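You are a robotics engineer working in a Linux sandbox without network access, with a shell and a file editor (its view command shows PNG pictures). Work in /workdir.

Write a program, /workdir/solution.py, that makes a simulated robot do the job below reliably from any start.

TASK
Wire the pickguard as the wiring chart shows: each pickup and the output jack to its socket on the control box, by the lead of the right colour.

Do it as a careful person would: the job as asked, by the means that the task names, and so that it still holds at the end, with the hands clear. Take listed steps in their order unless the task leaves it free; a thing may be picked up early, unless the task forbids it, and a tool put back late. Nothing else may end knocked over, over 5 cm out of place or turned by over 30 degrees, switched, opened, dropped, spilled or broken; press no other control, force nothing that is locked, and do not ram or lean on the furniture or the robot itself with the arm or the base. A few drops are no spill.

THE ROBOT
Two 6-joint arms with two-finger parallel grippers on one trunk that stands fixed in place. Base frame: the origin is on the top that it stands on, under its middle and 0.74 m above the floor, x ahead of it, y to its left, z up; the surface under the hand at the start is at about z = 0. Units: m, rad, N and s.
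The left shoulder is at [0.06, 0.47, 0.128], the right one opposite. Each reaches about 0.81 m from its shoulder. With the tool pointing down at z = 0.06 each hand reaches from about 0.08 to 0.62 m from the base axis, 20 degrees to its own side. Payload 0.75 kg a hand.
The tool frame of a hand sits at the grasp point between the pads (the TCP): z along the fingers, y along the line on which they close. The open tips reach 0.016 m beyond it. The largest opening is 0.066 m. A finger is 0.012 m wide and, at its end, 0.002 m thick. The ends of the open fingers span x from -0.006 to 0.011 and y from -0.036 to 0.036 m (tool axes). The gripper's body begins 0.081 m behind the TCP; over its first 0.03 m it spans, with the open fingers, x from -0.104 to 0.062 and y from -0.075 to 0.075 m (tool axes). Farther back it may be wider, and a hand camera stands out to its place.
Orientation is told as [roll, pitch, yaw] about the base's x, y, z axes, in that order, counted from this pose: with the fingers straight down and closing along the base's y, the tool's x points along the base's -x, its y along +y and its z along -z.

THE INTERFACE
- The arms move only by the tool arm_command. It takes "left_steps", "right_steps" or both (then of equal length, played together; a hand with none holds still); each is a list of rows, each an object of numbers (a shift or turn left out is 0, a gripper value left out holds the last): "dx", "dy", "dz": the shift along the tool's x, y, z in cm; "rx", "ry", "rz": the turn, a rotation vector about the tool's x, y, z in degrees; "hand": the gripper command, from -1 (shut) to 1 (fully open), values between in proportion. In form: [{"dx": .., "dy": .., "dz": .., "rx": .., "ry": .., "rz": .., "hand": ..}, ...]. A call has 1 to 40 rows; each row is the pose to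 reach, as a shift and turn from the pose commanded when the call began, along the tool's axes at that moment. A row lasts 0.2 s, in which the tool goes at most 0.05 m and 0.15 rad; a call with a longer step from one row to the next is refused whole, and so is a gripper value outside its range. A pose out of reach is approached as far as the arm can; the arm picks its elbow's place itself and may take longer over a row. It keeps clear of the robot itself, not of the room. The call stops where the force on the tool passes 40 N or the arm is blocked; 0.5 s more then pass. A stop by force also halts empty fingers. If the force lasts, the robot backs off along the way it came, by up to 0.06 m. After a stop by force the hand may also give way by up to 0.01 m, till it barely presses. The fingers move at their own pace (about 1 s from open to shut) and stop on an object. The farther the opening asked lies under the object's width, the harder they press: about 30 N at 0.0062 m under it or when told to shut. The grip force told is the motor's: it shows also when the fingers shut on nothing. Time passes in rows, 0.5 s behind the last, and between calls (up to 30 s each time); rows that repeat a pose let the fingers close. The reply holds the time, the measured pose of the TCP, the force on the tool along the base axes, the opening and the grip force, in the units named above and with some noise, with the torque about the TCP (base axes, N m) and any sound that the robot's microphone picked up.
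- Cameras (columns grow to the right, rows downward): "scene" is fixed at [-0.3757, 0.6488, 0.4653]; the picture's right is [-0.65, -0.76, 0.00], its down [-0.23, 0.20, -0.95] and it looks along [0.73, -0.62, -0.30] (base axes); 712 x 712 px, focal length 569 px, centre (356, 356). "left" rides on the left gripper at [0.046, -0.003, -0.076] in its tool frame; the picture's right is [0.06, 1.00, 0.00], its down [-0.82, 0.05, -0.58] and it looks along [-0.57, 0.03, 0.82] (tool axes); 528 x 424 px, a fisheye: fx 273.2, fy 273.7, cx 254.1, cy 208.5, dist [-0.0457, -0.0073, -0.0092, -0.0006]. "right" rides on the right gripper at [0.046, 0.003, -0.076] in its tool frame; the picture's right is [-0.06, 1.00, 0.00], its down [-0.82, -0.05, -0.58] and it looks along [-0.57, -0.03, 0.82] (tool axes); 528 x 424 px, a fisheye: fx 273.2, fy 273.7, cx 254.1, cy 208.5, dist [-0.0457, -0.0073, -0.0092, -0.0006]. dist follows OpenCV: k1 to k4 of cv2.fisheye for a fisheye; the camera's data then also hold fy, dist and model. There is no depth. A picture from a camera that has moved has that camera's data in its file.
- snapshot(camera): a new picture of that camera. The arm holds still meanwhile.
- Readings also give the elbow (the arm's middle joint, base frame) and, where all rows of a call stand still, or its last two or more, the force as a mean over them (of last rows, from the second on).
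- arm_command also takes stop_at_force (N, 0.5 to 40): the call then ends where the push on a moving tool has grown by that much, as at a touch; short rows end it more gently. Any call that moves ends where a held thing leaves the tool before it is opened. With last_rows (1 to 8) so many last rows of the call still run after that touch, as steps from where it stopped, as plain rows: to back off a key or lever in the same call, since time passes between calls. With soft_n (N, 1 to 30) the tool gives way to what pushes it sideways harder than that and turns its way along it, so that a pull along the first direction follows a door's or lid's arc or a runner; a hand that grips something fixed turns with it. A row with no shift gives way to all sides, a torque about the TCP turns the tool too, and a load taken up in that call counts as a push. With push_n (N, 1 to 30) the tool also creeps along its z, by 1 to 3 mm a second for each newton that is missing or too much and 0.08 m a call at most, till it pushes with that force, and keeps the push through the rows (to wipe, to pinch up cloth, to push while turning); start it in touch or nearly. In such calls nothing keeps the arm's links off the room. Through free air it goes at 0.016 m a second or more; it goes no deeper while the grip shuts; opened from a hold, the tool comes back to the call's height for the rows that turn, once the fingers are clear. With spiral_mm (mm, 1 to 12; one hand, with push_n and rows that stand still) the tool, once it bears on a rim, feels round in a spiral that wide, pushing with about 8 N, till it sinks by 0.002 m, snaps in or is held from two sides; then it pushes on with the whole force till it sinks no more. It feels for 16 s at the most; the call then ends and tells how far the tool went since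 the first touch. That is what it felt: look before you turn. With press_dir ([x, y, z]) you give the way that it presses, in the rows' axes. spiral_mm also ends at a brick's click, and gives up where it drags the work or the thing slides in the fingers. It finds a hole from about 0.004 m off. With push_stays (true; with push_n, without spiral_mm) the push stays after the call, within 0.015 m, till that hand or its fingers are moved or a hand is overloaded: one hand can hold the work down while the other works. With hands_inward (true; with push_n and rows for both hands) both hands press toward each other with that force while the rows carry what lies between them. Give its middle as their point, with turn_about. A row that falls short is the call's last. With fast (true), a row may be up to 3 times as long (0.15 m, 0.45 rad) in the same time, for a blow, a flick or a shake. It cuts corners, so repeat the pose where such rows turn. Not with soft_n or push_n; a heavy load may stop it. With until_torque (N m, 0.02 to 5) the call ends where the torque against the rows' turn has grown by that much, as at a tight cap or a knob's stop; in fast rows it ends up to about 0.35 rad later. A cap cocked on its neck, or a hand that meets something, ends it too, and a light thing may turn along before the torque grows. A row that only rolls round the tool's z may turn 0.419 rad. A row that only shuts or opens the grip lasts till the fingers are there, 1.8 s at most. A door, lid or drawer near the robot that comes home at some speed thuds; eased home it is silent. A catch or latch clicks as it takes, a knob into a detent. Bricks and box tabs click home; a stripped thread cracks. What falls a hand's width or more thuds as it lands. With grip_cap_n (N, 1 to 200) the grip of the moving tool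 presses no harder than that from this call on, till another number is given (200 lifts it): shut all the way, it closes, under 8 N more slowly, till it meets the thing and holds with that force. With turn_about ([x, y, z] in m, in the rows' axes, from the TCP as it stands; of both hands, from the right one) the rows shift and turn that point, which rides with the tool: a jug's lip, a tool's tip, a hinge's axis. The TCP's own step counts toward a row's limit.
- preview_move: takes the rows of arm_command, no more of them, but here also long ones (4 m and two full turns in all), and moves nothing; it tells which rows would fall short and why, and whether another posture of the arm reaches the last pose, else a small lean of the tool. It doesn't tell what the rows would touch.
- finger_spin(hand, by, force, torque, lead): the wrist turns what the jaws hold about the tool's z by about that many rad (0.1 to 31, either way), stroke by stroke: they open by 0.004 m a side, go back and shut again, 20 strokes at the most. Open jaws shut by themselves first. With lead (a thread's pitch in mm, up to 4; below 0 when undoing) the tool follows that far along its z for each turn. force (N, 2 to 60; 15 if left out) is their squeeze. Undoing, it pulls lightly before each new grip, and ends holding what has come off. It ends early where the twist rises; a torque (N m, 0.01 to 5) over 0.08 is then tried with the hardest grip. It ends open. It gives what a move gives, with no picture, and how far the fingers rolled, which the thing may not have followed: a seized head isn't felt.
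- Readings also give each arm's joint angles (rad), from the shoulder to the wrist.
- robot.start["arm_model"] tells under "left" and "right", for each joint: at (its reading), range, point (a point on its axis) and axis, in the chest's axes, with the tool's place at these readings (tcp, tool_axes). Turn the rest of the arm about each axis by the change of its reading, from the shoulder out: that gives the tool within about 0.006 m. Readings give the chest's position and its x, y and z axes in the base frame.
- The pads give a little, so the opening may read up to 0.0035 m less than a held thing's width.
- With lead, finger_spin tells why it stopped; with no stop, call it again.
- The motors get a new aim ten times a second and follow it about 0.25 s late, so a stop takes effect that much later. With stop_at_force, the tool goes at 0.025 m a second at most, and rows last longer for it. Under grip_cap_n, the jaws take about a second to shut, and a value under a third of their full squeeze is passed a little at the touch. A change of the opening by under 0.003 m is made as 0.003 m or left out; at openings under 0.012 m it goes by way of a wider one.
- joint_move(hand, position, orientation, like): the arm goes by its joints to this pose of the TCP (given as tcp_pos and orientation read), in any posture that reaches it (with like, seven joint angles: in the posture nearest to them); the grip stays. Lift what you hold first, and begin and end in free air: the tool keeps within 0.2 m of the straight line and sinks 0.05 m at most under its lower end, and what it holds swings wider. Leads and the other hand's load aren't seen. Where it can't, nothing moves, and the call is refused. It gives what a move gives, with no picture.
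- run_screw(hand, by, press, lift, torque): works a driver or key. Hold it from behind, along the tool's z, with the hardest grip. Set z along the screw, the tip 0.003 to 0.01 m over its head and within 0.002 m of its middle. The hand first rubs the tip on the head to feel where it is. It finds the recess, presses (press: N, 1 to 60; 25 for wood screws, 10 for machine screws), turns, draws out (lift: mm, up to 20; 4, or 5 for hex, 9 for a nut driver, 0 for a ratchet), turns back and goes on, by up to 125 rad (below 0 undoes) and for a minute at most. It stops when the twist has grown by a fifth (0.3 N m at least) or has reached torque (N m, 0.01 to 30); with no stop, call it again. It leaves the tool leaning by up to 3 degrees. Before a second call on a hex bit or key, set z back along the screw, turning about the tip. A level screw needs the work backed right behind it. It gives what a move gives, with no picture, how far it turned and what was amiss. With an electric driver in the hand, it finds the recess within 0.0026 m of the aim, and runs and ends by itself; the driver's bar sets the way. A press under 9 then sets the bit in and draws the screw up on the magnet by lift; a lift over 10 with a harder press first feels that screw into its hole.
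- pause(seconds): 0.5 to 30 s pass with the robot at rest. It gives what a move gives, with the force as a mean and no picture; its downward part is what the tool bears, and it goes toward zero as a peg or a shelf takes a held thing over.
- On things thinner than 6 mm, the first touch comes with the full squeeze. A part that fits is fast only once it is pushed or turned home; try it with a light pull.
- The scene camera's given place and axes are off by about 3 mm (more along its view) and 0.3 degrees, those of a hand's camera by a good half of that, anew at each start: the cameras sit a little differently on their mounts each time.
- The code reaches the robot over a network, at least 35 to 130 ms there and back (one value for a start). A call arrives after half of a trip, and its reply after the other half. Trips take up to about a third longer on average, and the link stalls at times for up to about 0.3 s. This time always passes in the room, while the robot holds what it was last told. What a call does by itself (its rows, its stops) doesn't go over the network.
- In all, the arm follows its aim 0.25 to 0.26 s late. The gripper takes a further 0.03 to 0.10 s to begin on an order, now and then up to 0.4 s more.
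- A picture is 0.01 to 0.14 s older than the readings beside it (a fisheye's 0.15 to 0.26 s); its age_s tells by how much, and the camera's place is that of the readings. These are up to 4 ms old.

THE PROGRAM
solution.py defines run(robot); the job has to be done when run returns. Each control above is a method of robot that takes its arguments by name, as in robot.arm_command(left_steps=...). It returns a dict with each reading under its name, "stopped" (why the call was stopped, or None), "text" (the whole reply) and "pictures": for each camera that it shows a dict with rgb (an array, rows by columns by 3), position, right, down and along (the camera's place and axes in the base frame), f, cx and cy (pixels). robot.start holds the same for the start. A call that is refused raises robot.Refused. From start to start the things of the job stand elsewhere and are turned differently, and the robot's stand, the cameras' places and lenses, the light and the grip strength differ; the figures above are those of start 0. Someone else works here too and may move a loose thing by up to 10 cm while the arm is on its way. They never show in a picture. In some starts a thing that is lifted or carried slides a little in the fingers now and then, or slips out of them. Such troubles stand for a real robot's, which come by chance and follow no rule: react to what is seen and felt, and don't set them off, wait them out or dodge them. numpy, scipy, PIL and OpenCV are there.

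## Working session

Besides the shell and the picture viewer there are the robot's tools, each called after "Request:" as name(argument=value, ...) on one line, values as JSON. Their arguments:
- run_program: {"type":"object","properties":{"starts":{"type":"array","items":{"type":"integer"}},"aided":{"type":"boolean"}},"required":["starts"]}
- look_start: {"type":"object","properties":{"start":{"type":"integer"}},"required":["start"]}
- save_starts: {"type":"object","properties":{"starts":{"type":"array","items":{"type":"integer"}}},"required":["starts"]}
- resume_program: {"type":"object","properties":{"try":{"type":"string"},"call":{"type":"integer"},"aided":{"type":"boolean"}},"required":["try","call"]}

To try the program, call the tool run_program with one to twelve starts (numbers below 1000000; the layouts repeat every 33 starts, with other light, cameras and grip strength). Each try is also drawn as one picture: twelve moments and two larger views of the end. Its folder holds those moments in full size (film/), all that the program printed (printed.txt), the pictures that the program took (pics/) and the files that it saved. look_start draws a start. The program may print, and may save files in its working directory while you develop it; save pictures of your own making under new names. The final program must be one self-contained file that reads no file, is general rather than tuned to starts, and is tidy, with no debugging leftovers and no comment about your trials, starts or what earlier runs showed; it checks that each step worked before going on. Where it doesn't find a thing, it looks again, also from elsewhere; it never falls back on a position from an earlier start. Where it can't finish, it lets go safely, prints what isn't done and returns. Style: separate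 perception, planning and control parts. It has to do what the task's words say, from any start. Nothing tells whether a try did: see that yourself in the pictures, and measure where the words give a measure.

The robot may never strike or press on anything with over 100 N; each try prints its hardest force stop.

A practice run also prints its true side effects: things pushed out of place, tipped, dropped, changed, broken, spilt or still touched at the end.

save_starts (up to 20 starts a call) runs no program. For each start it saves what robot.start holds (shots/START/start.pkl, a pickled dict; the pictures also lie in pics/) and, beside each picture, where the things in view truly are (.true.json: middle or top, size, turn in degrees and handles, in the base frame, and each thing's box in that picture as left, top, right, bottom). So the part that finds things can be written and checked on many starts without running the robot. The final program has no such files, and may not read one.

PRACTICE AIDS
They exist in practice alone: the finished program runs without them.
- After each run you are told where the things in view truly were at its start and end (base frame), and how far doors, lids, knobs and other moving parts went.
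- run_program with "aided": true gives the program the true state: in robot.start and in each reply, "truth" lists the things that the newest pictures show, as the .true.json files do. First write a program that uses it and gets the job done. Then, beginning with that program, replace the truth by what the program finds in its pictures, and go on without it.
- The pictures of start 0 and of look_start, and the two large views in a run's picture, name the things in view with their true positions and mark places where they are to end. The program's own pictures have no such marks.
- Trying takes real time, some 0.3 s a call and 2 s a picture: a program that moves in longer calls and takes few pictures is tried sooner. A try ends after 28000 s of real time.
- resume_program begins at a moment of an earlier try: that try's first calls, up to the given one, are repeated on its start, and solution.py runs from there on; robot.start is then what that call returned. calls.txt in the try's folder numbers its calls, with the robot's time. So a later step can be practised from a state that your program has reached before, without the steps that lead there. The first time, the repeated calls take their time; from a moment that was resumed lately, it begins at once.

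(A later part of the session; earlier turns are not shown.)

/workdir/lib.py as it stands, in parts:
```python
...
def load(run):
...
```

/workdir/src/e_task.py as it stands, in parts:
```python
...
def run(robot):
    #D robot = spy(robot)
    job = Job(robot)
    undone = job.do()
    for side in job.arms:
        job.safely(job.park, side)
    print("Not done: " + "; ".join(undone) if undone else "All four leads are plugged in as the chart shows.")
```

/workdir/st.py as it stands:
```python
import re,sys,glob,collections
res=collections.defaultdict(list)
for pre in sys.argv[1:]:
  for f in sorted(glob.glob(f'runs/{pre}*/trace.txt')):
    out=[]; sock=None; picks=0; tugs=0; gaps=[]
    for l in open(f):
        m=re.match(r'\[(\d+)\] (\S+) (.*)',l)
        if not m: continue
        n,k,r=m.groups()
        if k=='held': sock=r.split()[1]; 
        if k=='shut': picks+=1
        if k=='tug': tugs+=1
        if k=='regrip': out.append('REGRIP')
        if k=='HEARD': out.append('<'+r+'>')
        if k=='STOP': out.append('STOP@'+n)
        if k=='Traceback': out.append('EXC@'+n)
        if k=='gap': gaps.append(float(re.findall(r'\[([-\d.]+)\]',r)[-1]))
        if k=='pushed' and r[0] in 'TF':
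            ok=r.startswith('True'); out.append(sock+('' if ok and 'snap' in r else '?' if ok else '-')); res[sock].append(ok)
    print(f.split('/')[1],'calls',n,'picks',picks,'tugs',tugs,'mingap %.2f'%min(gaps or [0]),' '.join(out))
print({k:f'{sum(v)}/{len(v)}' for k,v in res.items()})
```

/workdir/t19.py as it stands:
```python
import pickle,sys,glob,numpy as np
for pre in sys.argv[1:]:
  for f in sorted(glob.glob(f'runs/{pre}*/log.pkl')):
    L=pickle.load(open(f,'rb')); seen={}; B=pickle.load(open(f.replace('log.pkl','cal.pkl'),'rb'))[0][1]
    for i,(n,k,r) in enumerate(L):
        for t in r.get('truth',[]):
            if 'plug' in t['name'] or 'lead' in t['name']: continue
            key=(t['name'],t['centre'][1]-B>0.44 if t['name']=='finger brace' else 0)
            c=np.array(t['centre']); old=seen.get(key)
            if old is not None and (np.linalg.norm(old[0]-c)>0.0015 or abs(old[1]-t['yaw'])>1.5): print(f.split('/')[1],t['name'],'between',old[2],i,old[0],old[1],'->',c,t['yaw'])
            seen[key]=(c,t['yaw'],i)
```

Request:
run_program(starts=[212,213,214,215,216,217,218,219,220,221,222,223], aided=true)

```text
start 212: the program ran to its end; ended at 763 s after 818 calls; force stops 0; side effects: none; picture: runs/043_start212/film.png
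truly, at the start (base frame, m): white lead middle [0.418, 0.228, 0.002]; white plug middle [0.351, 0.15, 0.005], turned 127.0 degrees; white plug middle [0.325, 0.183, 0.005], turned 127.0 degrees; yellow lead middle [0.211, -0.143, 0.002]; yellow plug middle [0.155, -0.068, 0.005], turned 23.0 degrees; yellow plug middle [0.194, -0.051, 0.005], turned 23.0 degrees; blue lead middle [0.273, -0.321, 0.002]; blue plug middle [0.253, -0.242, 0.005], turned -1.0 degrees; blue plug middle [0.295, -0.243, 0.005], turned -1.0 degrees; red lead middle [0.294, -0.477, 0.002]; red plug middle [0.22, -0.463, 0.005], turned 63.0 degrees; red plug middle [0.239, -0.425, 0.005], turned 63.0 degrees; long tone bar middle [0.315, 0.37, 0.007], turned 0.0 degrees; bridge plate middle [0.435, 0.31, 0.01], turned 0.0 degrees; plate rest middle [0.435, 0.31, 0.004], turned -90.0 degrees; short tone bar middle [0.305, 0.33, 0.006], turned 0.0 degrees
truly, at the end (base frame, m): white lead middle [0.385, -0.098, 0.039]; white plug middle [0.393, 0.0, 0.039], turned 91.0 degrees; white plug middle [0.394, -0.166, 0.039], turned -90.0 degrees; yellow lead middle [0.312, -0.127, 0.021]; yellow plug middle [0.394, -0.053, 0.039], turned -90.0 degrees; yellow plug middle [0.394, -0.2, 0.038], turned -90.0 degrees; blue lead middle [0.324, -0.171, 0.024]; blue plug middle [0.394, -0.106, 0.038], turned -90.0 degrees; blue plug middle [0.394, -0.234, 0.039], turned -90.0 degrees; red lead middle [0.368, -0.316, 0.025]; red plug middle [0.394, -0.36, 0.038], turned -90.0 degrees; red plug middle [0.394, -0.268, 0.039], turned -90.0 degrees; long tone bar middle [0.315, 0.37, 0.007], turned 0.0 degrees; short tone bar middle [0.305, 0.33, 0.006], turned 0.0 degrees; finger brace middle [0.29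, 0.29, 0.005], turned 0.0 degrees; finger brace middle [0.295, 0.255, 0.005], turned -2.0 degrees
All four leads are plugged in as the chart shows.
VERDICT ok snaps 8

start 213: the program ran to its end; ended at 821 s after 1057 calls; force stops 0; side effects: none; picture: runs/043_start213/film.png
truly, at the start (base frame, m): white lead middle [0.289, 0.138, 0.002]; white plug middle [0.195, 0.097, 0.005], turned 102.0 degrees; white plug middle [0.186, 0.138, 0.005], turned 102.0 degrees; yellow lead middle [0.206, -0.067, 0.002]; yellow plug middle [0.171, 0.019, 0.005], turned 9.0 degrees; yellow plug middle [0.212, 0.026, 0.005], turned 9.0 degrees; blue lead middle [0.291, -0.4, 0.002]; blue plug middle [0.254, -0.328, 0.005], turned 12.0 degrees; blue plug middle [0.296, -0.319, 0.005], turned 12.0 degrees; red lead middle [0.376, -0.416, 0.003]; red plug middle [0.322, -0.462, 0.005], turned 124.0 degrees; red plug middle [0.299, -0.428, 0.005], turned 122.0 degrees; long tone bar middle [0.315, 0.37, 0.007], turned 0.0 degrees; bridge plate middle [0.435, 0.31, 0.01], turned 0.0 degrees; plate rest middle [0.435, 0.31, 0.004], turned -90.0 degrees; short tone bar middle [0.305, 0.33, 0.006], turned 0.0 degrees
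truly, at the end (base frame, m): white lead middle [0.329, -0.077, 0.037]; white plug middle [0.393, 0.0, 0.038], turned 90.0 degrees; white plug middle [0.393, -0.166, 0.038], turned -90.0 degrees; yellow lead middle [0.313, -0.126, 0.02]; yellow plug middle [0.393, -0.053, 0.038], turned -90.0 degrees; yellow plug middle [0.393, -0.2, 0.039], turned -90.0 degrees; blue lead middle [0.324, -0.17, 0.024]; blue plug middle [0.393, -0.106, 0.039], turned -90.0 degrees; blue plug middle [0.393, -0.234, 0.038], turned -90.0 degrees; red lead middle [0.333, -0.302, 0.027]; red plug middle [0.393, -0.268, 0.039], turned -90.0 degrees; red plug middle [0.393, -0.36, 0.039], turned 167.0 degrees; long tone bar middle [0.315, 0.37, 0.007], turned 0.0 degrees; short tone bar middle [0.305, 0.33, 0.006], turned 0.0 degrees; finger brace middle [0.29, 0.29, 0.005], turned 0.0 degrees; finger brace middle [0.295, 0.255, 0.005], turned -2.0 degrees
All four leads are plugged in as the chart shows.
VERDICT ok snaps 8

start 214: the program ran to its end; ended at 774 s after 883 calls; force stops 0; side effects: none; picture: runs/043_start214/film.png
truly, at the start (base frame, m): white lead middle [0.262, 0.102, 0.002]; white plug middle [0.159, 0.114, 0.005], turned 69.0 degrees; white plug middle [0.174, 0.153, 0.005], turned 69.0 degrees; yellow lead middle [0.167, -0.076, 0.002]; yellow plug middle [0.193, 0.013, 0.005], turned -29.0 degrees; yellow plug middle [0.229, -0.007, 0.005], turned -29.0 degrees; blue lead middle [0.179, -0.31, 0.002]; blue plug middle [0.193, -0.231, 0.005], turned -25.0 degrees; blue plug middle [0.231, -0.249, 0.005], turned -25.0 degrees; red lead middle [0.274, -0.412, 0.002]; red plug middle [0.203, -0.431, 0.005], turned 92.0 degrees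; red plug middle [0.201, -0.389, 0.005], turned 92.0 degrees; bracing leaflet middle [0.583, 0.595, 0.133], turned -90.0 degrees; bridge plate middle [0.385, 0.31, 0.01], turned 0.0 degrees; plate rest middle [0.385, 0.31, 0.004], turned -90.0 degrees; long tone bar middle [0.265, 0.37, 0.007], turned 0.0 degrees
truly, at the end (base frame, m): white lead middle [0.284, -0.08, 0.036]; white plug middle [0.343, 0.0, 0.038], turned 90.0 degrees; white plug middle [0.344, -0.166, 0.039], turned -90.0 degrees; yellow lead middle [0.263, -0.127, 0.02]; yellow plug middle [0.344, -0.053, 0.039], turned -90.0 degrees; yellow plug middle [0.344, -0.2, 0.039], turned -90.0 degrees; blue lead middle [0.274, -0.17, 0.024]; blue plug middle [0.344, -0.106, 0.038], turned -90.0 degrees; blue plug middle [0.344, -0.234, 0.038], turned -90.0 degrees; red lead middle [0.286, -0.317, 0.025]; red plug middle [0.344, -0.36, 0.038], turned -91.0 degrees; red plug middle [0.344, -0.268, 0.038], turned -90.0 degrees; long tone bar middle [0.265, 0.37, 0.007], turned 0.0 degrees; short tone bar middle [0.255, 0.33, 0.006], turned 0.0 degrees; finger brace middle [0.24, 0.29, 0.005], turned 0.0 degrees; bridge plate middle [0.385, 0.31, 0.01], turned 0.0 degrees
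All four leads are plugged in as the chart shows.
VERDICT ok snaps 8

start 215: the program ran to its end; ended at 990 s after 1087 calls; force stops 0; side effects: none; picture: runs/043_start215/film.png
truly, at the start (base frame, m): white lead middle [0.387, 0.219, 0.002]; white plug middle [0.311, 0.149, 0.005], turned 121.0 degrees; white plug middle [0.29, 0.185, 0.005], turned 121.0 degrees; yellow lead middle [0.268, -0.081, 0.002]; yellow plug middle [0.248, 0.01, 0.005], turned -1.0 degrees; yellow plug middle [0.29, 0.009, 0.005], turned -1.0 degrees; blue lead middle [0.289, -0.237, 0.002]; blue plug middle [0.243, -0.17, 0.005], turned 20.0 degrees; blue plug middle [0.283, -0.156, 0.005], turned 20.0 degrees; red lead middle [0.434, -0.472, 0.002]; red plug middle [0.366, -0.504, 0.005], turned 99.0 degrees; red plug middle [0.359, -0.463, 0.005], turned 99.0 degrees; finger brace middle [0.295, 0.255, 0.005], turned -2.0 degrees; finger brace middle [0.29, 0.29, 0.005], turned 0.0 degrees; short tone bar middle [0.305, 0.33, 0.006], turned 0.0 degrees; bridge plate middle [0.435, 0.31, 0.01], turned 0.0 degrees
truly, at the end (base frame, m): white lead middle [0.325, -0.086, 0.034]; white plug middle [0.393, 0.0, 0.039], turned 90.0 degrees; white plug middle [0.393, -0.166, 0.039], turned -89.0 degrees; yellow lead middle [0.327, -0.124, 0.022]; yellow plug middle [0.393, -0.2, 0.038], turned -90.0 degrees; yellow plug middle [0.393, -0.053, 0.038], turned -90.0 degrees; blue lead middle [0.324, -0.171, 0.022]; blue plug middle [0.393, -0.106, 0.039], turned -90.0 degrees; blue plug middle [0.393, -0.234, 0.038], turned -90.0 degrees; red lead middle [0.326, -0.309, 0.047]; red plug middle [0.393, -0.36, 0.038], turned -9.0 degrees; red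 plug middle [0.393, -0.268, 0.038], turned 89.0 degrees; long tone bar middle [0.315, 0.37, 0.007], turned 0.0 degrees; short tone bar middle [0.305, 0.33, 0.006], turned 0.0 degrees; finger brace middle [0.29, 0.29, 0.005], turned 0.0 degrees; finger brace middle [0.295, 0.255, 0.005], turned -2.0 degrees
All four leads are plugged in as the chart shows.
VERDICT ok snaps 8

start 216: the program ran to its end; ended at 925 s after 978 calls; force stops 0; side effects: none; picture: runs/043_start216/film.png
truly, at the start (base frame, m): white lead middle [0.488, 0.106, 0.002]; white plug middle [0.388, 0.135, 0.005], turned 58.0 degrees; white plug middle [0.41, 0.17, 0.005], turned 58.0 degrees; yellow lead middle [0.231, -0.126, 0.002]; yellow plug middle [0.156, -0.067, 0.005], turned 31.0 degrees; yellow plug middle [0.192, -0.045, 0.005], turned 31.0 degrees; blue lead middle [0.224, -0.255, 0.002]; blue plug middle [0.222, -0.174, 0.005], turned -13.0 degrees; blue plug middle [0.263, -0.184, 0.005], turned -13.0 degrees; red lead middle [0.231, -0.349, 0.002]; red plug middle [0.18, -0.405, 0.005], turned 121.0 degrees; red plug middle [0.158, -0.369, 0.005], turned 121.0 degrees; long tone bar middle [0.315, 0.37, 0.007], turned 0.0 degrees; bridge plate middle [0.435, 0.31, 0.01], turned 0.0 degrees; plate rest middle [0.435, 0.31, 0.004], turned -90.0 degrees; short tone bar middle [0.305, 0.33, 0.006], turned 0.0 degrees
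truly, at the end (base frame, m): white lead middle [0.389, -0.093, 0.041]; white plug middle [0.393, 0.0, 0.038], turned 89.0 degrees; white plug middle [0.394, -0.166, 0.038], turned -90.0 degrees; yellow lead middle [0.313, -0.13, 0.021]; yellow plug middle [0.394, -0.053, 0.039], turned -90.0 degrees; yellow plug middle [0.394, -0.2, 0.039], turned -90.0 degrees; blue lead middle [0.325, -0.175, 0.024]; blue plug middle [0.394, -0.106, 0.039], turned -90.0 degrees; blue plug middle [0.394, -0.234, 0.039], turned -90.0 degrees; red lead middle [0.326, -0.307, 0.026]; red plug middle [0.394, -0.268, 0.038], turned -90.0 degrees; red plug middle [0.394, -0.36, 0.038], turned -89.0 degrees; long tone bar middle [0.315, 0.37, 0.007], turned 0.0 degrees; short tone bar middle [0.305, 0.33, 0.006], turned 0.0 degrees; finger brace middle [0.29, 0.29, 0.005], turned 0.0 degrees; finger brace middle [0.295, 0.255, 0.005], turned -2.0 degrees
All four leads are plugged in as the chart shows.
VERDICT ok snaps 8

start 217: the program ran to its end; ended at 852 s after 890 calls; force stops 0; side effects: none; picture: runs/043_start217/film.png
truly, at the start (base frame, m): white lead middle [0.26, 0.2, 0.002]; white plug middle [0.193, 0.124, 0.005], turned 130.0 degrees; white plug middle [0.166, 0.157, 0.005], turned 130.0 degrees; yellow lead middle [0.188, -0.026, 0.002]; yellow plug middle [0.204, 0.066, 0.005], turned -23.0 degrees; yellow plug middle [0.243, 0.049, 0.005], turned -23.0 degrees; blue lead middle [0.254, -0.344, 0.002]; blue plug middle [0.234, -0.266, 0.005], turned 0.0 degrees; blue plug middle [0.276, -0.267, 0.005], turned 0.0 degrees; red lead middle [0.317, -0.477, 0.002]; red plug middle [0.243, -0.46, 0.005], turned 61.0 degrees; red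 plug middle [0.263, -0.423, 0.005], turned 61.0 degrees; long tone bar middle [0.315, 0.37, 0.007], turned 0.0 degrees; bridge plate middle [0.435, 0.31, 0.01], turned 0.0 degrees; short tone bar middle [0.305, 0.33, 0.006], turned 0.0 degrees; plate rest middle [0.435, 0.31, 0.004], turned -90.0 degrees
truly, at the end (base frame, m): white lead middle [0.326, -0.058, 0.029]; white plug middle [0.393, -0.166, 0.039], turned -90.0 degrees; white plug middle [0.393, 0.0, 0.039], turned -90.0 degrees; yellow lead middle [0.313, -0.129, 0.02]; yellow plug middle [0.394, -0.053, 0.039], turned -90.0 degrees; yellow plug middle [0.393, -0.2, 0.039], turned -90.0 degrees; blue lead middle [0.324, -0.171, 0.022]; blue plug middle [0.393, -0.106, 0.038], turned -90.0 degrees; blue plug middle [0.393, -0.234, 0.038], turned -90.0 degrees; red lead middle [0.334, -0.324, 0.027]; red plug middle [0.393, -0.36, 0.038], turned -90.0 degrees; red plug middle [0.393, -0.268, 0.039], turned -90.0 degrees; long tone bar middle [0.315, 0.37, 0.007], turned 0.0 degrees; short tone bar middle [0.305, 0.33, 0.006], turned 0.0 degrees; finger brace middle [0.29, 0.29, 0.005], turned 0.0 degrees; finger brace middle [0.295, 0.255, 0.005], turned -2.0 degrees
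All four leads are plugged in as the chart shows.
VERDICT ok snaps 8

start 218: the program ran to its end; ended at 697 s after 798 calls; force stops 0; side effects: none; picture: runs/043_start218/film.png
truly, at the start (base frame, m): white lead middle [0.265, 0.174, 0.002]; white plug middle [0.184, 0.111, 0.005], turned 116.0 degrees; white plug middle [0.166, 0.149, 0.005], turned 116.0 degrees; yellow lead middle [0.23, -0.166, 0.002]; yellow plug middle [0.16, -0.104, 0.005], turned 35.0 degrees; yellow plug middle [0.195, -0.08, 0.005], turned 35.0 degrees; blue lead middle [0.213, -0.324, 0.002]; blue plug middle [0.231, -0.245, 0.005], turned -28.0 degrees; blue plug middle [0.268, -0.264, 0.005], turned -28.0 degrees; red lead middle [0.31, -0.474, 0.002]; red plug middle [0.238, -0.45, 0.005], turned 55.0 degrees; red plug middle [0.262, -0.415, 0.005], turned 55.0 degrees; long tone bar middle [0.315, 0.37, 0.007], turned 0.0 degrees; bridge plate middle [0.435, 0.31, 0.01], turned 0.0 degrees; plate rest middle [0.435, 0.31, 0.004], turned -90.0 degrees; short tone bar middle [0.305, 0.33, 0.006], turned 0.0 degrees
truly, at the end (base frame, m): white lead middle [0.317, -0.079, 0.029]; white plug middle [0.393, 0.0, 0.039], turned 90.0 degrees; white plug middle [0.394, -0.166, 0.039], turned -90.0 degrees; yellow lead middle [0.314, -0.129, 0.02]; yellow plug middle [0.393, -0.053, 0.039], turned -90.0 degrees; yellow plug middle [0.393, -0.2, 0.039], turned -90.0 degrees; blue lead middle [0.325, -0.172, 0.021]; blue plug middle [0.393, -0.106, 0.038], turned -90.0 degrees; blue plug middle [0.393, -0.234, 0.039], turned -90.0 degrees; red lead middle [0.334, -0.324, 0.027]; red plug middle [0.394, -0.36, 0.038], turned -90.0 degrees; red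 plug middle [0.393, -0.268, 0.038], turned -90.0 degrees; long tone bar middle [0.315, 0.37, 0.007], turned 0.0 degrees; short tone bar middle [0.305, 0.33, 0.006], turned 0.0 degrees; finger brace middle [0.29, 0.29, 0.005], turned 0.0 degrees; finger brace middle [0.295, 0.255, 0.005], turned -2.0 degrees
All four leads are plugged in as the chart shows.
VERDICT ok snaps 8

start 219: the program ran to its end; ended at 715 s after 841 calls; force stops 0; side effects: none; picture: runs/043_start219/film.png
truly, at the start (base frame, m): white lead middle [0.234, 0.071, 0.002]; white plug middle [0.154, 0.006, 0.005], turned 117.0 degrees; white plug middle [0.135, 0.044, 0.005], turned 117.0 degrees; yellow lead middle [0.187, -0.161, 0.002]; yellow plug middle [0.154, -0.075, 0.005], turned 8.0 degrees; yellow plug middle [0.196, -0.069, 0.005], turned 8.0 degrees; blue lead middle [0.243, -0.256, 0.002]; blue plug middle [0.253, -0.176, 0.005], turned -22.0 degrees; blue plug middle [0.292, -0.192, 0.005], turned -22.0 degrees; red lead middle [0.222, -0.333, 0.002]; red plug middle [0.154, -0.365, 0.005], turned 99.0 degrees; red plug middle [0.147, -0.324, 0.005], turned 99.0 degrees; long tone bar middle [0.315, 0.37, 0.007], turned 0.0 degrees; bridge plate middle [0.435, 0.31, 0.01], turned 0.0 degrees; plate rest middle [0.435, 0.31, 0.004], turned -90.0 degrees; short tone bar middle [0.305, 0.33, 0.006], turned 0.0 degrees
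truly, at the end (base frame, m): white lead middle [0.303, -0.085, 0.019]; white plug middle [0.393, 0.0, 0.038], turned -90.0 degrees; white plug middle [0.393, -0.166, 0.038], turned -90.0 degrees; yellow lead middle [0.312, -0.126, 0.02]; yellow plug middle [0.393, -0.053, 0.038], turned -90.0 degrees; yellow plug middle [0.394, -0.2, 0.038], turned -90.0 degrees; blue lead middle [0.324, -0.172, 0.024]; blue plug middle [0.393, -0.106, 0.039], turned -90.0 degrees; blue plug middle [0.394, -0.234, 0.038], turned -90.0 degrees; red lead middle [0.334, -0.323, 0.026]; red plug middle [0.394, -0.36, 0.038], turned -90.0 degrees; red plug middle [0.394, -0.268, 0.039], turned -90.0 degrees; long tone bar middle [0.315, 0.37, 0.007], turned 0.0 degrees; short tone bar middle [0.305, 0.33, 0.006], turned 0.0 degrees; finger brace middle [0.29, 0.29, 0.005], turned 0.0 degrees; finger brace middle [0.295, 0.255, 0.005], turned -2.0 degrees
All four leads are plugged in as the chart shows.
VERDICT ok snaps 8

start 220: the program ran to its end; ended at 1102 s after 1230 calls; force stops 0; side effects: none; picture: runs/043_start220/film.png
truly, at the start (base frame, m): white lead middle [0.325, 0.151, 0.002]; white plug middle [0.222, 0.148, 0.005], turned 80.0 degrees; white plug middle [0.229, 0.189, 0.005], turned 80.0 degrees; yellow lead middle [0.201, -0.157, 0.002]; yellow plug middle [0.228, -0.069, 0.005], turned -30.0 degrees; yellow plug middle [0.264, -0.09, 0.005], turned -30.0 degrees; blue lead middle [0.206, -0.242, 0.003]; blue plug middle [0.196, -0.162, 0.005], turned -7.0 degrees; blue plug middle [0.238, -0.168, 0.005], turned -8.0 degrees; red lead middle [0.437, -0.489, 0.002]; red plug middle [0.366, -0.464, 0.005], turned 55.0 degrees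; red plug middle [0.39, -0.429, 0.005], turned 55.0 degrees; long tone bar middle [0.315, 0.37, 0.007], turned 0.0 degrees; bridge plate middle [0.435, 0.31, 0.01], turned 0.0 degrees; plate rest middle [0.435, 0.31, 0.004], turned -90.0 degrees; short tone bar middle [0.305, 0.33, 0.006], turned 0.0 degrees
truly, at the end (base frame, m): white lead middle [0.331, -0.085, 0.036]; white plug middle [0.393, 0.0, 0.038], turned 90.0 degrees; white plug middle [0.393, -0.166, 0.039], turned -90.0 degrees; yellow lead middle [0.313, -0.126, 0.02]; yellow plug middle [0.393, -0.053, 0.038], turned -90.0 degrees; yellow plug middle [0.393, -0.2, 0.038], turned -90.0 degrees; blue lead middle [0.325, -0.172, 0.021]; blue plug middle [0.394, -0.106, 0.039], turned -90.0 degrees; blue plug middle [0.393, -0.234, 0.038], turned -90.0 degrees; red lead middle [0.366, -0.317, 0.025]; red plug middle [0.393, -0.36, 0.038], turned -90.0 degrees; red plug middle [0.393, -0.268, 0.039], turned -90.0 degrees; long tone bar middle [0.315, 0.37, 0.007], turned 0.0 degrees; short tone bar middle [0.305, 0.33, 0.006], turned 0.0 degrees; finger brace middle [0.29, 0.29, 0.005], turned 0.0 degrees; finger brace middle [0.295, 0.255, 0.005], turned -2.0 degrees
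All four leads are plugged in as the chart shows.
VERDICT ok snaps 8

start 221: the program ran to its end; ended at 826 s after 924 calls; force stops 0; side effects: none; picture: runs/043_start221/film.png
truly, at the start (base frame, m): white lead middle [0.491, 0.097, 0.002]; white plug middle [0.388, 0.094, 0.005], turned 78.0 degrees; white plug middle [0.397, 0.135, 0.005], turned 78.0 degrees; yellow lead middle [0.297, -0.02, 0.002]; yellow plug middle [0.246, 0.055, 0.005], turned 27.0 degrees; yellow plug middle [0.284, 0.074, 0.005], turned 27.0 degrees; blue lead middle [0.281, -0.27, 0.003]; blue plug middle [0.217, -0.222, 0.005], turned 39.0 degrees; blue plug middle [0.25, -0.196, 0.005], turned 39.0 degrees; red lead middle [0.265, -0.324, 0.002]; red plug middle [0.201, -0.365, 0.005], turned 106.0 degrees; red plug middle [0.189, -0.324, 0.005], turned 106.0 degrees; long tone bar middle [0.315, 0.37, 0.007], turned 0.0 degrees; bridge plate middle [0.435, 0.31, 0.01], turned 0.0 degrees; plate rest middle [0.435, 0.31, 0.004], turned -90.0 degrees; short tone bar middle [0.305, 0.33, 0.006], turned 0.0 degrees
truly, at the end (base frame, m): white lead middle [0.391, -0.093, 0.042]; white plug middle [0.393, 0.0, 0.038], turned 89.0 degrees; white plug middle [0.393, -0.166, 0.038], turned -90.0 degrees; yellow lead middle [0.313, -0.125, 0.022]; yellow plug middle [0.393, -0.053, 0.038], turned -90.0 degrees; yellow plug middle [0.393, -0.2, 0.038], turned -91.0 degrees; blue lead middle [0.324, -0.172, 0.024]; blue plug middle [0.393, -0.106, 0.039], turned -90.0 degrees; blue plug middle [0.393, -0.234, 0.039], turned -90.0 degrees; red lead middle [0.326, -0.307, 0.027]; red plug middle [0.393, -0.268, 0.038], turned -90.0 degrees; red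 plug middle [0.393, -0.36, 0.038], turned -90.0 degrees; long tone bar middle [0.315, 0.37, 0.007], turned 0.0 degrees; short tone bar middle [0.305, 0.33, 0.006], turned 0.0 degrees; finger brace middle [0.29, 0.29, 0.005], turned 0.0 degrees; finger brace middle [0.295, 0.255, 0.005], turned -2.0 degrees
All four leads are plugged in as the chart shows.
VERDICT ok snaps 8

start 222: the program ran to its end; ended at 806 s after 891 calls; force stops 0; side effects: none; picture: runs/043_start222/film.png
truly, at the start (base frame, m): white lead middle [0.469, 0.235, 0.002]; white plug middle [0.374, 0.194, 0.005], turned 101.0 degrees; white plug middle [0.366, 0.235, 0.005], turned 101.0 degrees; yellow lead middle [0.148, -0.152, 0.002]; yellow plug middle [0.168, -0.061, 0.005], turned -26.0 degrees; yellow plug middle [0.206, -0.079, 0.005], turned -26.0 degrees; blue lead middle [0.261, -0.256, 0.002]; blue plug middle [0.219, -0.187, 0.005], turned 17.0 degrees; blue plug middle [0.259, -0.175, 0.005], turned 17.0 degrees; red lead middle [0.274, -0.386, 0.002]; red plug middle [0.208, -0.424, 0.005], turned 103.0 degrees; red plug middle [0.198, -0.383, 0.005], turned 103.0 degrees; finger brace middle [0.295, 0.255, 0.005], turned -2.0 degrees; finger brace middle [0.29, 0.29, 0.005], turned 0.0 degrees; wiring chart middle [0.634, -0.16, 0.133], turned -90.0 degrees; short tone bar middle [0.305, 0.33, 0.006], turned 0.0 degrees
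truly, at the end (base frame, m): white lead middle [0.389, -0.095, 0.041]; white plug middle [0.393, 0.0, 0.038], turned 88.0 degrees; white plug middle [0.394, -0.166, 0.039], turned -90.0 degrees; yellow lead middle [0.312, -0.127, 0.02]; yellow plug middle [0.394, -0.053, 0.038], turned -90.0 degrees; yellow plug middle [0.393, -0.2, 0.039], turned -90.0 degrees; blue lead middle [0.324, -0.172, 0.024]; blue plug middle [0.394, -0.106, 0.039], turned -90.0 degrees; blue plug middle [0.394, -0.234, 0.039], turned -90.0 degrees; red lead middle [0.324, -0.312, 0.028]; red plug middle [0.394, -0.268, 0.038], turned -90.0 degrees; red plug middle [0.394, -0.36, 0.038], turned -90.0 degrees; long tone bar middle [0.315, 0.37, 0.007], turned 0.0 degrees; short tone bar middle [0.305, 0.33, 0.006], turned 0.0 degrees; finger brace middle [0.29, 0.29, 0.005], turned 0.0 degrees; finger brace middle [0.295, 0.255, 0.005], turned -2.0 degrees
All four leads are plugged in as the chart shows.
VERDICT ok snaps 8

start 223: the program ran to its end; ended at 693 s after 802 calls; force stops 0; side effects: none; picture: runs/043_start223/film.png
truly, at the start (base frame, m): white lead middle [0.351, 0.162, 0.002]; white plug middle [0.258, 0.119, 0.005], turned 103.0 degrees; white plug middle [0.248, 0.159, 0.005], turned 103.0 degrees; yellow lead middle [0.169, -0.141, 0.002]; yellow plug middle [0.188, -0.051, 0.005], turned -25.0 degrees; yellow plug middle [0.226, -0.069, 0.005], turned -25.0 degrees; blue lead middle [0.263, -0.39, 0.003]; blue plug middle [0.25, -0.309, 0.005], turned -7.0 degrees; blue plug middle [0.292, -0.316, 0.005], turned -2.0 degrees; red lead middle [0.249, -0.403, 0.004]; red plug middle [0.173, -0.389, 0.005], turned 65.0 degrees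; red plug middle [0.197, -0.346, 0.005], turned 57.0 degrees; finger brace middle [0.295, 0.255, 0.005], turned -2.0 degrees; finger brace middle [0.29, 0.29, 0.005], turned 0.0 degrees; short tone bar middle [0.305, 0.33, 0.006], turned 0.0 degrees; bridge plate middle [0.435, 0.31, 0.01], turned 0.0 degrees
truly, at the end (base frame, m): white lead middle [0.376, -0.098, 0.04]; white plug middle [0.393, 0.0, 0.038], turned 89.0 degrees; white plug middle [0.394, -0.166, 0.039], turned -90.0 degrees; yellow lead middle [0.312, -0.127, 0.02]; yellow plug middle [0.393, -0.053, 0.039], turned -90.0 degrees; yellow plug middle [0.393, -0.2, 0.039], turned -90.0 degrees; blue lead middle [0.328, -0.181, 0.022]; blue plug middle [0.393, -0.106, 0.038], turned -90.0 degrees; blue plug middle [0.393, -0.234, 0.039], turned -90.0 degrees; red lead middle [0.34, -0.287, 0.03]; red plug middle [0.393, -0.268, 0.039], turned -90.0 degrees; red plug middle [0.393, -0.36, 0.039], turned -90.0 degrees; long tone bar middle [0.315, 0.37, 0.007], turned 0.0 degrees; short tone bar middle [0.305, 0.33, 0.006], turned 0.0 degrees; finger brace middle [0.29, 0.29, 0.005], turned 0.0 degrees; finger brace middle [0.295, 0.255, 0.005], turned -2.0 degrees
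All four leads are plugged in as the chart shows.
VERDICT ok snaps 8
```

```bash
cd /workdir; python3 st.py 043; python3 t19.py 043
```

```text
043_start212 calls 816 picks 11 tugs 0 mingap 0.77 B BRIDGE M MIDDLE OUT JACK N NECK
043_start213 calls 1055 picks 11 tugs 0 mingap 0.84 B BRIDGE M- M MIDDLE OUT JACK N NECK
043_start214 calls 881 picks 10 tugs 0 mingap 0.97 B BRIDGE M- M- M- M MIDDLE- MIDDLE OUT JACK N NECK? REGRIP REGRIP
043_start215 calls 1085 picks 15 tugs 0 mingap 0.86 B BRIDGE M- M MIDDLE REGRIP OUT JACK N- N NECK? REGRIP REGRIP
043_start216 calls 976 picks 13 tugs 0 mingap 0.83 B BRIDGE M- M- M MIDDLE OUT JACK N- N NECK- NECK- NECK
043_start217 calls 888 picks 10 tugs 0 mingap 0.87 B BRIDGE M- M- M- M- M MIDDLE OUT JACK N NECK- NECK
043_start218 calls 796 picks 9 tugs 0 mingap 0.83 B BRIDGE M MIDDLE OUT JACK N NECK- NECK- NECK- NECK
043_start219 calls 839 picks 11 tugs 0 mingap 0.64 B BRIDGE- BRIDGE M MIDDLE OUT JACK N NECK
043_start220 calls 1228 picks 10 tugs 0 mingap 0.04 B BRIDGE M- M- M- M MIDDLE- MIDDLE- MIDDLE? REGRIP REGRIP OUT- OUT- OUT- OUT- OUT JACK- JACK- JACK- JACK N NECK- NECK- NECK- NECK- NECK- NECK- NECK- NECK- NECK- NECK
043_start221 calls 922 picks 13 tugs 0 mingap 0.81 B BRIDGE M MIDDLE REGRIP OUT JACK N NECK
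043_start222 calls 889 picks 11 tugs 0 mingap 0.79 B BRIDGE M- M MIDDLE- MIDDLE OUT JACK N NECK
043_start223 calls 800 picks 11 tugs 0 mingap 0.78 B BRIDGE M MIDDLE OUT JACK N NECK
{'B': '12/12', 'BRIDGE': '12/13', 'M': '12/27', 'MIDDLE': '12/16', 'OUT': '12/16', 'JACK': '12/15', 'N': '12/14', 'NECK': '12/27'}
```

```bash
cd /workdir && python3 - <<'E'
import pickle,numpy as np,subprocess,re
subprocess.run('python3 st2.py 043 >/dev/null',shell=True)
np.set_printoptions(precision=1,suppress=True,linewidth=200)
T=pickle.load(open('tries.pkl','rb'))
for t in T:
    if t['sock'] in('M',) or '220' in t['run']:
        p=t['path']; h=re.findall(r'\(([^()]*)\)',t['held'])
        print(t['run'][9:],t['n'],t['sock'],'ok  ' if t['ok'] else 'MISS',h[1],'aim',h[2],np.array(t['glide']),'tips',str(p[0,1:4]),str(p[min(len(p)-1,4),1:4]),'F',p[-1,4:])
E
```

```text
212 263 M ok   -1.3 1.1 -10.2 y0 p-0.0 s0.90 aim 0, 0 [-3.3  0.3 -0.3] tips [-0.9  1.3  0. ] [ 0.5  1.3 -0.1] F [-24.2 -10.4   1.4]
213 284 M MISS -1.5 0.0 -9.7 y0 p0.3 s0.91 aim 0, 0 [-0.8 -0.1 -0.7] tips [-0.8  0.1 -0.7] [-0.2  0.6 -0.5] F [-13.4  -4.1   4.9]
213 308 M ok   -1.3 0.1 -10.2 y0 p0.3 s0.87 aim 0, 0 [-3.   0.5  0.5] tips [-0.9 -0.3  0.7] [ 2.3  0.8 -0.1] F [-27.5  -9.6  -0.1]
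214 267 M MISS -2.0 1.4 -10.5 y0 p-0.1 s0.86 aim 0, 0 [-3.1 -0.5 -0.1] tips [-2.6 -1.3 -0.4] [-0.6 -3.9 -2.1] F [-5.2 -5.4  0.1]
214 276 M MISS -2.0 1.4 -10.5 y0 p-0.1 s0.86 aim 0, 0 [-3.9  0.1 -0.1] tips [-1.8 -0.4  1.2] [-0.3  0.1  2.6] F [-2.7 -2.1 -6.3]
214 286 M MISS -2.0 1.4 -10.5 y0 p-0.1 s0.86 aim 0, 0 [-1.5 -0.2  1.5] tips [-1.1 -1.3 -2.4] [-1.1 -1.3 -2.4] F [-6.5 -6.2  0.2]
214 300 M ok   -2.4 1.2 -10.2 y0 p-0.1 s0.82 aim 0, 0 [-4.5 -0.2 -0.1] tips [-3.4  0.1  0.1] [2.8 0.5 0.5] F [-24.   -9.4   0.2]
215 370 M MISS -0.1 0.6 -10.2 y0 p0.1 s0.85 aim 0, 0 [-3.2  0.  -0.1] tips [-1.5  1.4 -0.4] [-0.6  2.1 -0.9] F [-14.2  -7.2   0. ]
215 383 M ok   -0.1 0.6 -10.2 y0 p0.1 s0.85 aim 0, 0 [-2.2  0.7  1. ] tips [-0.4  0.3 -0.9] [ 0.7  0.7 -0.7] F [-24.6  -9.    2.2]
216 308 M MISS -2.0 0.5 -10.2 y0 p0.2 s0.90 aim 0, 0 [-2.4 -0.4  0.1] tips [-2.7 -2.2 -1.2] [-2.7 -2.2 -1.2] F [-3.1 -2.4  0.8]
216 323 M MISS -2.0 0.5 -10.2 y0 p0.2 s0.90 aim 0, 0 [-1.8  0.1  0.5] tips [-1.7  0.4 -1.1] [-0.4  0.6 -0.8] F [-18.5  -8.5   1.7]
216 343 M ok   -2.0 0.7 -10.2 y0 p0.2 s0.92 aim 0, 0 [-2.7 -0.2 -0.1] tips [-0.9 -0.2  0.5] [2.1 0.4 0.3] F [-25.2  -8.5  -0.2]
217 264 M MISS -1.8 0.6 -13.7 y0 p0.8 s0.93 aim 0, 0 [-1.5  0.3  0.7] tips [-1.4  0.1 -2.2] [-1.4  0.3 -2.4] F [-6.2 -1.9  1. ]
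217 273 M MISS -1.8 0.6 -13.7 y0 p0.8 s0.93 aim 0, 0 [-2.  -0.1 -0.7] tips [-2.6 -0.9 -3. ] [-2.6 -0.9 -3. ] F [-7.8 -6.6 -0.9]
217 282 M MISS -1.8 0.6 -13.7 y0 p0.8 s0.93 aim 0, 0 [-2.6 -0.6  0.5] tips [-1.6  0.5 -1.3] [-1.3  1.3 -1.9] F [-17.4  -6.    0.5]
217 295 M MISS -1.8 0.6 -13.7 y0 p0.8 s0.93 aim 0, 0 [-3.3  0.2  0.4] tips [-2.5 -1.1 -1.5] [-2.1 -1.4 -2.1] F [-2.9 -1.5  2.4]
217 310 M ok   -1.6 0.6 -13.7 y0 p0.8 s0.92 aim 0, 0 [-2.5 -0.1  0.6] tips [-0.8  0.3  0.2] [3.1 0.3 1.2] F [-26.7 -10.6   1.2]
218 263 M ok   -3.3 -0.2 -10.2 y0 p0.4 s0.88 aim 0, 0 [-3.2  0.1 -0.8] tips [-1.1 -0.9 -0.4] [ 2.4 -0.1  0.4] F [-25.1  -6.4  -0.5]
219 284 M ok   -4.2 0.8 -9.1 y0 p0.3 s0.93 aim 0, 0 [-2.5 -0.3  0.5] tips [-0.6 -0.8  0.6] [ 1.8  0.2 -0.3] F [-26.2 -10.4   1.7]
220 126 B ok   0.0 0.2 -10.8 y0 p0.1 s0.83 aim 0, 0 [-2.5 -0.3  0. ] tips [-0.9  0.1 -0.6] [ 0.3 -0.4  0.1] F [-25.9  -7.6   3.3]
220 194 BRIDGE ok   -1.9 0.0 -11.1 y0 p0.1 s0.85 aim 0, 0 [-2.5  0.5 -0.6] tips [-0.9  0.6  0.9] [ 3.7 -0.8 -0.1] F [-24.1 -13.1   1.2]
220 261 M MISS -2.2 0.3 -10.2 y0 p0.2 s0.85 aim 0, 0 [-2.   0.3  0.2] tips [-0.9 -0.4 -0.2] [-0.4 -0.1  0.3] F [-18.   -6.9   3.6]
220 280 M MISS -2.4 0.2 -10.2 y0 p0.2 s0.82 aim 0, 0 [-2.7 -0.2 -0.4] tips [-1.7  0.8  0.2] [-1.4  1.   0.3] F [-11.2  -0.4   5.8]
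220 300 M MISS -2.3 0.3 -10.2 y0 p0.2 s0.81 aim 0, -0.0017 [-2.  -1.  -0.6] tips [-1.3 -0.1 -1.2] [-1.2  0.8 -1.1] F [-18.1  -6.6   3.1]
220 320 M ok   -2.8 0.3 -10.2 y0 p0.2 s0.88 aim 0, 0.0017 [-1.9  1.   0.3] tips [-0.1 -0.2 -0.2] [ 2.9 -0.3 -0.7] F [-25.6 -10.    2.4]
220 385 MIDDLE MISS -2.7 -0.0 -9.9 y0 p0.2 s0.61 aim 0, 0 [-1.8 -0.3 -0.2] tips [-1.8 -0.1  0.5] [-0.5 -0.8  1.2] F [-7.9  1.  -5.8]
220 399 MIDDLE MISS -2.7 -0.0 -9.9 y0 p0.2 s0.61 aim 0, 0 [-2.6  1.2  0. ] tips [-2.6 -1.1 -0.5] [-2.6 -0.9 -0.6] F [-12.   -4.3   2.5]
220 416 MIDDLE ok   -2.0 0.1 -11.5 y0 p0.2 s0.54 aim 0, 0 [-1.5  0.3 -0.3] tips [-1.5  0.8 -0.1] [ 2.4 -0.6  1. ] F [-28.7 -11.1  -3.2]
220 548 OUT MISS -1.3 0.2 -10.3 y0 p-0.1 s0.86 aim 0, 0 [-3.  -0.6 -0.5] tips [-2.7 -0.8 -0.2] [-0.8 -2.6  0.7] F [-2.4 -0.5 -3.4]
220 557 OUT MISS -1.3 0.2 -10.3 y0 p-0.1 s0.86 aim 0, 0 [-2.4  0.5  0. ] tips [-1.6  0.1 -0.1] [-0.2 -0.3  0.2] F [-18.4  -5.4   2.9]
220 576 OUT MISS -1.2 0.2 -10.7 y0 p-0.1 s0.87 aim 0, 0 [-2.1 -0.   0.5] tips [-0.3  0.1 -0.2] [-0.1 -0.2 -0.1] F [-20.4  -7.8   2.2]
220 594 OUT MISS -1.5 0.2 -10.2 y0 p-0.1 s0.87 aim 0, -0.0017 [-2.4  0.2 -0.1] tips [-1.6  0.6  0.1] [-1.1  1.2 -0.4] F [-20.4  -6.6   1.4]
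220 613 OUT ok   -1.3 0.2 -10.2 y0 p-0.1 s0.87 aim 0, 0.0017 [-2.5 -0.1 -0.3] tips [-1.6 -0.9 -0.6] [ 2.5 -0.6 -0.2] F [-25.6  -7.4   0.6]
220 681 JACK MISS 0.2 0.2 -11.7 y0 p0.0 s0.83 aim 0, 0 [-2.8  0.3 -0.2] tips [-0.6 -0.1 -0.1] [ 0.8 -0.6  0.1] F [-19.7  -4.2   4.7]
220 700 JACK MISS 0.1 0.2 -11.3 y0 p0.0 s0.78 aim 0, 0 [-2.2  0.3  0.5] tips [-1.   1.1  0. ] [-0.2  1.1 -0.4] F [-18.2  -2.3   2.5]
220 718 JACK MISS 0.1 0.1 -11.0 y0 p0.0 s0.78 aim 0, -0.0017 [-4.  -0.3  0.1] tips [-2.  -0.1 -0.2] [-0.3  0.1 -1.4] F [-16.8  -2.9   3.9]
220 737 JACK ok   -0.0 0.2 -10.9 y0 p0.0 s0.80 aim 0, 0.0017 [-4.4 -0.  -0.3] tips [-3.2  0.2 -0.7] [ 1.4 -0.9  0.1] F [-24.8  -3.4   2.5]
220 854 N ok   -1.8 0.0 -10.6 y0 p0.1 s0.86 aim 0, 0 [-2.1 -0.6 -0.5] tips [-0.6  0.7 -0.4] [ 3.5 -0.6  0.4] F [-23.3 -11.1   3.1]
220 925 NECK MISS -1.4 0.0 -12.4 y0 p0.4 s0.00 aim 0, 0 [-1.4  0.  -0.4] tips [ 1.  -0.8 -0.2] [ 1.4  0.8 -0.4] F [-14.7  -7.9   1.7]
220 944 NECK MISS -1.4 0.0 -12.4 y0 p0.4 s0.00 aim 0, 0 [-2.  -0.7 -0.7] tips [-0.5  1.8  0.5] [0.5 2.4 0.5] F [-6.8 -9.9  0. ]
220 953 NECK MISS -1.4 0.0 -12.4 y0 p0.4 s0.00 aim 0, 0 [-3.2  0.7 -0.2] tips [-1.7  0.4 -1.1] [ 1.4  1.3 -0.9] F [-14.7  -8.9   0.3]
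220 986 NECK MISS -1.4 0.0 -12.4 y0 p0.4 s0.00 aim 0, -0.0017 [-2.1 -0.3  0. ] tips [-0.3  0.7 -0.7] [ 1.6  1.  -0.3] F [-10.7  -2.4   3.7]
220 1006 NECK MISS -1.4 0.0 -12.4 y0 p0.4 s0.00 aim 0, 0.0017 [-3.   0.4  0.3] tips [0.2 0.5 1.9] [1.1 2.2 0.8] F [-5.3 -3.3  1.6]
220 1030 NECK MISS -1.4 0.0 -12.4 y0 p0.4 s0.00 aim 0, 0.0017 [-1.  -0.1 -0.9] tips [ 0.6  0.8 -0.1] [1.2 1.7 0.2] F [-12.   -4.3   3.6]
220 1050 NECK MISS -1.4 0.0 -12.4 y0 p0.4 s0.00 aim 0.0015, 0 [-1.8  1.1  0.8] tips [0.3 0.8 1. ] [1.4 2.5 0.9] F [-2.3  1.8  3.5]
220 1074 NECK MISS -1.4 0.0 -12.4 y0 p0.4 s0.00 aim 0.0015, 0 [-2.4  0.2  1.6] tips [-0.2  0.7  0.5] [1.3 1.8 0.8] F [-14.6  -7.9   2.3]
220 1095 NECK MISS -1.4 0.0 -12.4 y0 p0.4 s0.00 aim -0.0015, 0 [-3.1 -0.8 -0.9] tips [-0.4  0.1 -2. ] [ 1.5  1.1 -0.8] F [-16.6  -8.4   1.2]
220 1173 NECK ok   -1.7 0.4 -10.6 y0 p0.4 s0.82 aim 0, 0 [-2.6 -0.3 -0.9] tips [-1.6  0.1  0.3] [ 1.2 -0.5 -1.2] F [-25.8 -19.6   0.2]
221 308 M ok   -2.3 1.0 -10.0 y0 p0.1 s0.90 aim 0, 0 [-2.5  0.1  0.6] tips [-1.3  0.8 -0.3] [ 2.2  0.2 -1.1] F [-26.7  -9.9   1.6]
222 266 M MISS -1.1 -0.5 -9.9 y0 p0.2 s0.90 aim 0, 0 [-3.4 -0.3  0.6] tips [-3.2 -0.8  0.5] [-1.3 -0.8  2. ] F [-15.7  -6.2  -6.5]
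222 280 M ok   -1.1 -0.5 -9.9 y0 p0.2 s0.90 aim 0, 0 [-1.6 -0.3 -0.4] tips [-0.6 -0.   0.1] [1.8 0.4 1.4] F [-25.9  -8.8   2.5]
223 264 M ok   -1.6 1.2 -10.2 y0 p-0.0 s0.85 aim 0, 0 [-3.1  0.   0. ] tips [-1.2 -0.1  0.1] [ 2.7  0.9 -0.1] F [-26.7  -8.1  -2.4]
```

```bash
cd /workdir && python3 - <<'E'
import re,glob,numpy as np,collections
num=lambda s:[float(x) for x in re.findall(r'-?\d+\.?\d*(?:e-?\d+)?',s)]
R=collections.defaultdict(list)
for pre in ('025','030','038','043'):
  for f in sorted(glob.glob(f'runs/{pre}*/trace.txt')):
    cur=None; fresh=False
    for l in open(f):
        m=re.match(r'\[(\d+)\] +(\S+) (.*)',l)
        if not m: continue
        n,key,r=m.groups()
        if key=='held': sock=r.split()[1]; fresh=True
        if key=='glide':
            kind=('hop' if pre>='038' and sock in 'MN' and len(sock)==1 else 'long') if fresh else 'retry'
            fresh=False; cur=dict(kind=kind,sock=sock,g=num(r)[:3],p=[]); R['glide',kind,sock in('M','N')].append(np.hypot(*cur['g'][1:]))
        if key=='push' and cur is not None: cur['p'].append(num(r)[3:6])
        if key=='pushed' and cur is not None:
            p=np.array(cur['p']); i=np.argmax(p[:,0]>-1) if (p[:,0]>-1).any() else len(p)-1
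            R['push',cur['kind'],cur['sock'] in('M','N')].append((np.hypot(*p[i,1:]),r.startswith('True'),*p[i,1:])); cur=None
for k in sorted(R):
    v=np.array(R[k])
    if k[0]=='glide': print(k,len(v),'median %.2f  >1.4: %.2f'%(np.median(v),(v>1.4).mean()))
    else: print(k,len(v),'median %.2f  >1.7: %.2f  ok %.2f  ok when near %.2f'%(np.median(v[:,0]),(v[:,0]>1.7).mean(),v[:,1].mean(),v[v[:,0]<1.2,1].mean()),v[:,2:].mean(0).round(2))
E
```

```text
('glide', 'hop', True) 71 median 0.56  >1.4: 0.08
('glide', 'long', False) 307 median 0.63  >1.4: 0.16
('glide', 'long', True) 37 median 0.63  >1.4: 0.11
('glide', 'retry', False) 143 median 0.81  >1.4: 0.29
('glide', 'retry', True) 30 median 0.66  >1.4: 0.17
('push', 'hop', True) 65 median 0.92  >1.7: 0.18  ok 0.58  ok when near 0.73 [-0.03 -0.23]
('push', 'long', False) 259 median 0.87  >1.7: 0.18  ok 0.72  ok when near 0.90 [-0.12 -0.22]
('push', 'long', True) 33 median 0.71  >1.7: 0.09  ok 0.94  ok when near 0.96 [-0.08 -0.15]
('push', 'retry', False) 108 median 0.90  >1.7: 0.21  ok 0.60  ok when near 0.77 [ 0.07 -0.12]
('push', 'retry', True) 26 median 0.91  >1.7: 0.31  ok 0.54  ok when near 0.86 [ 0.12 -0.41]
```

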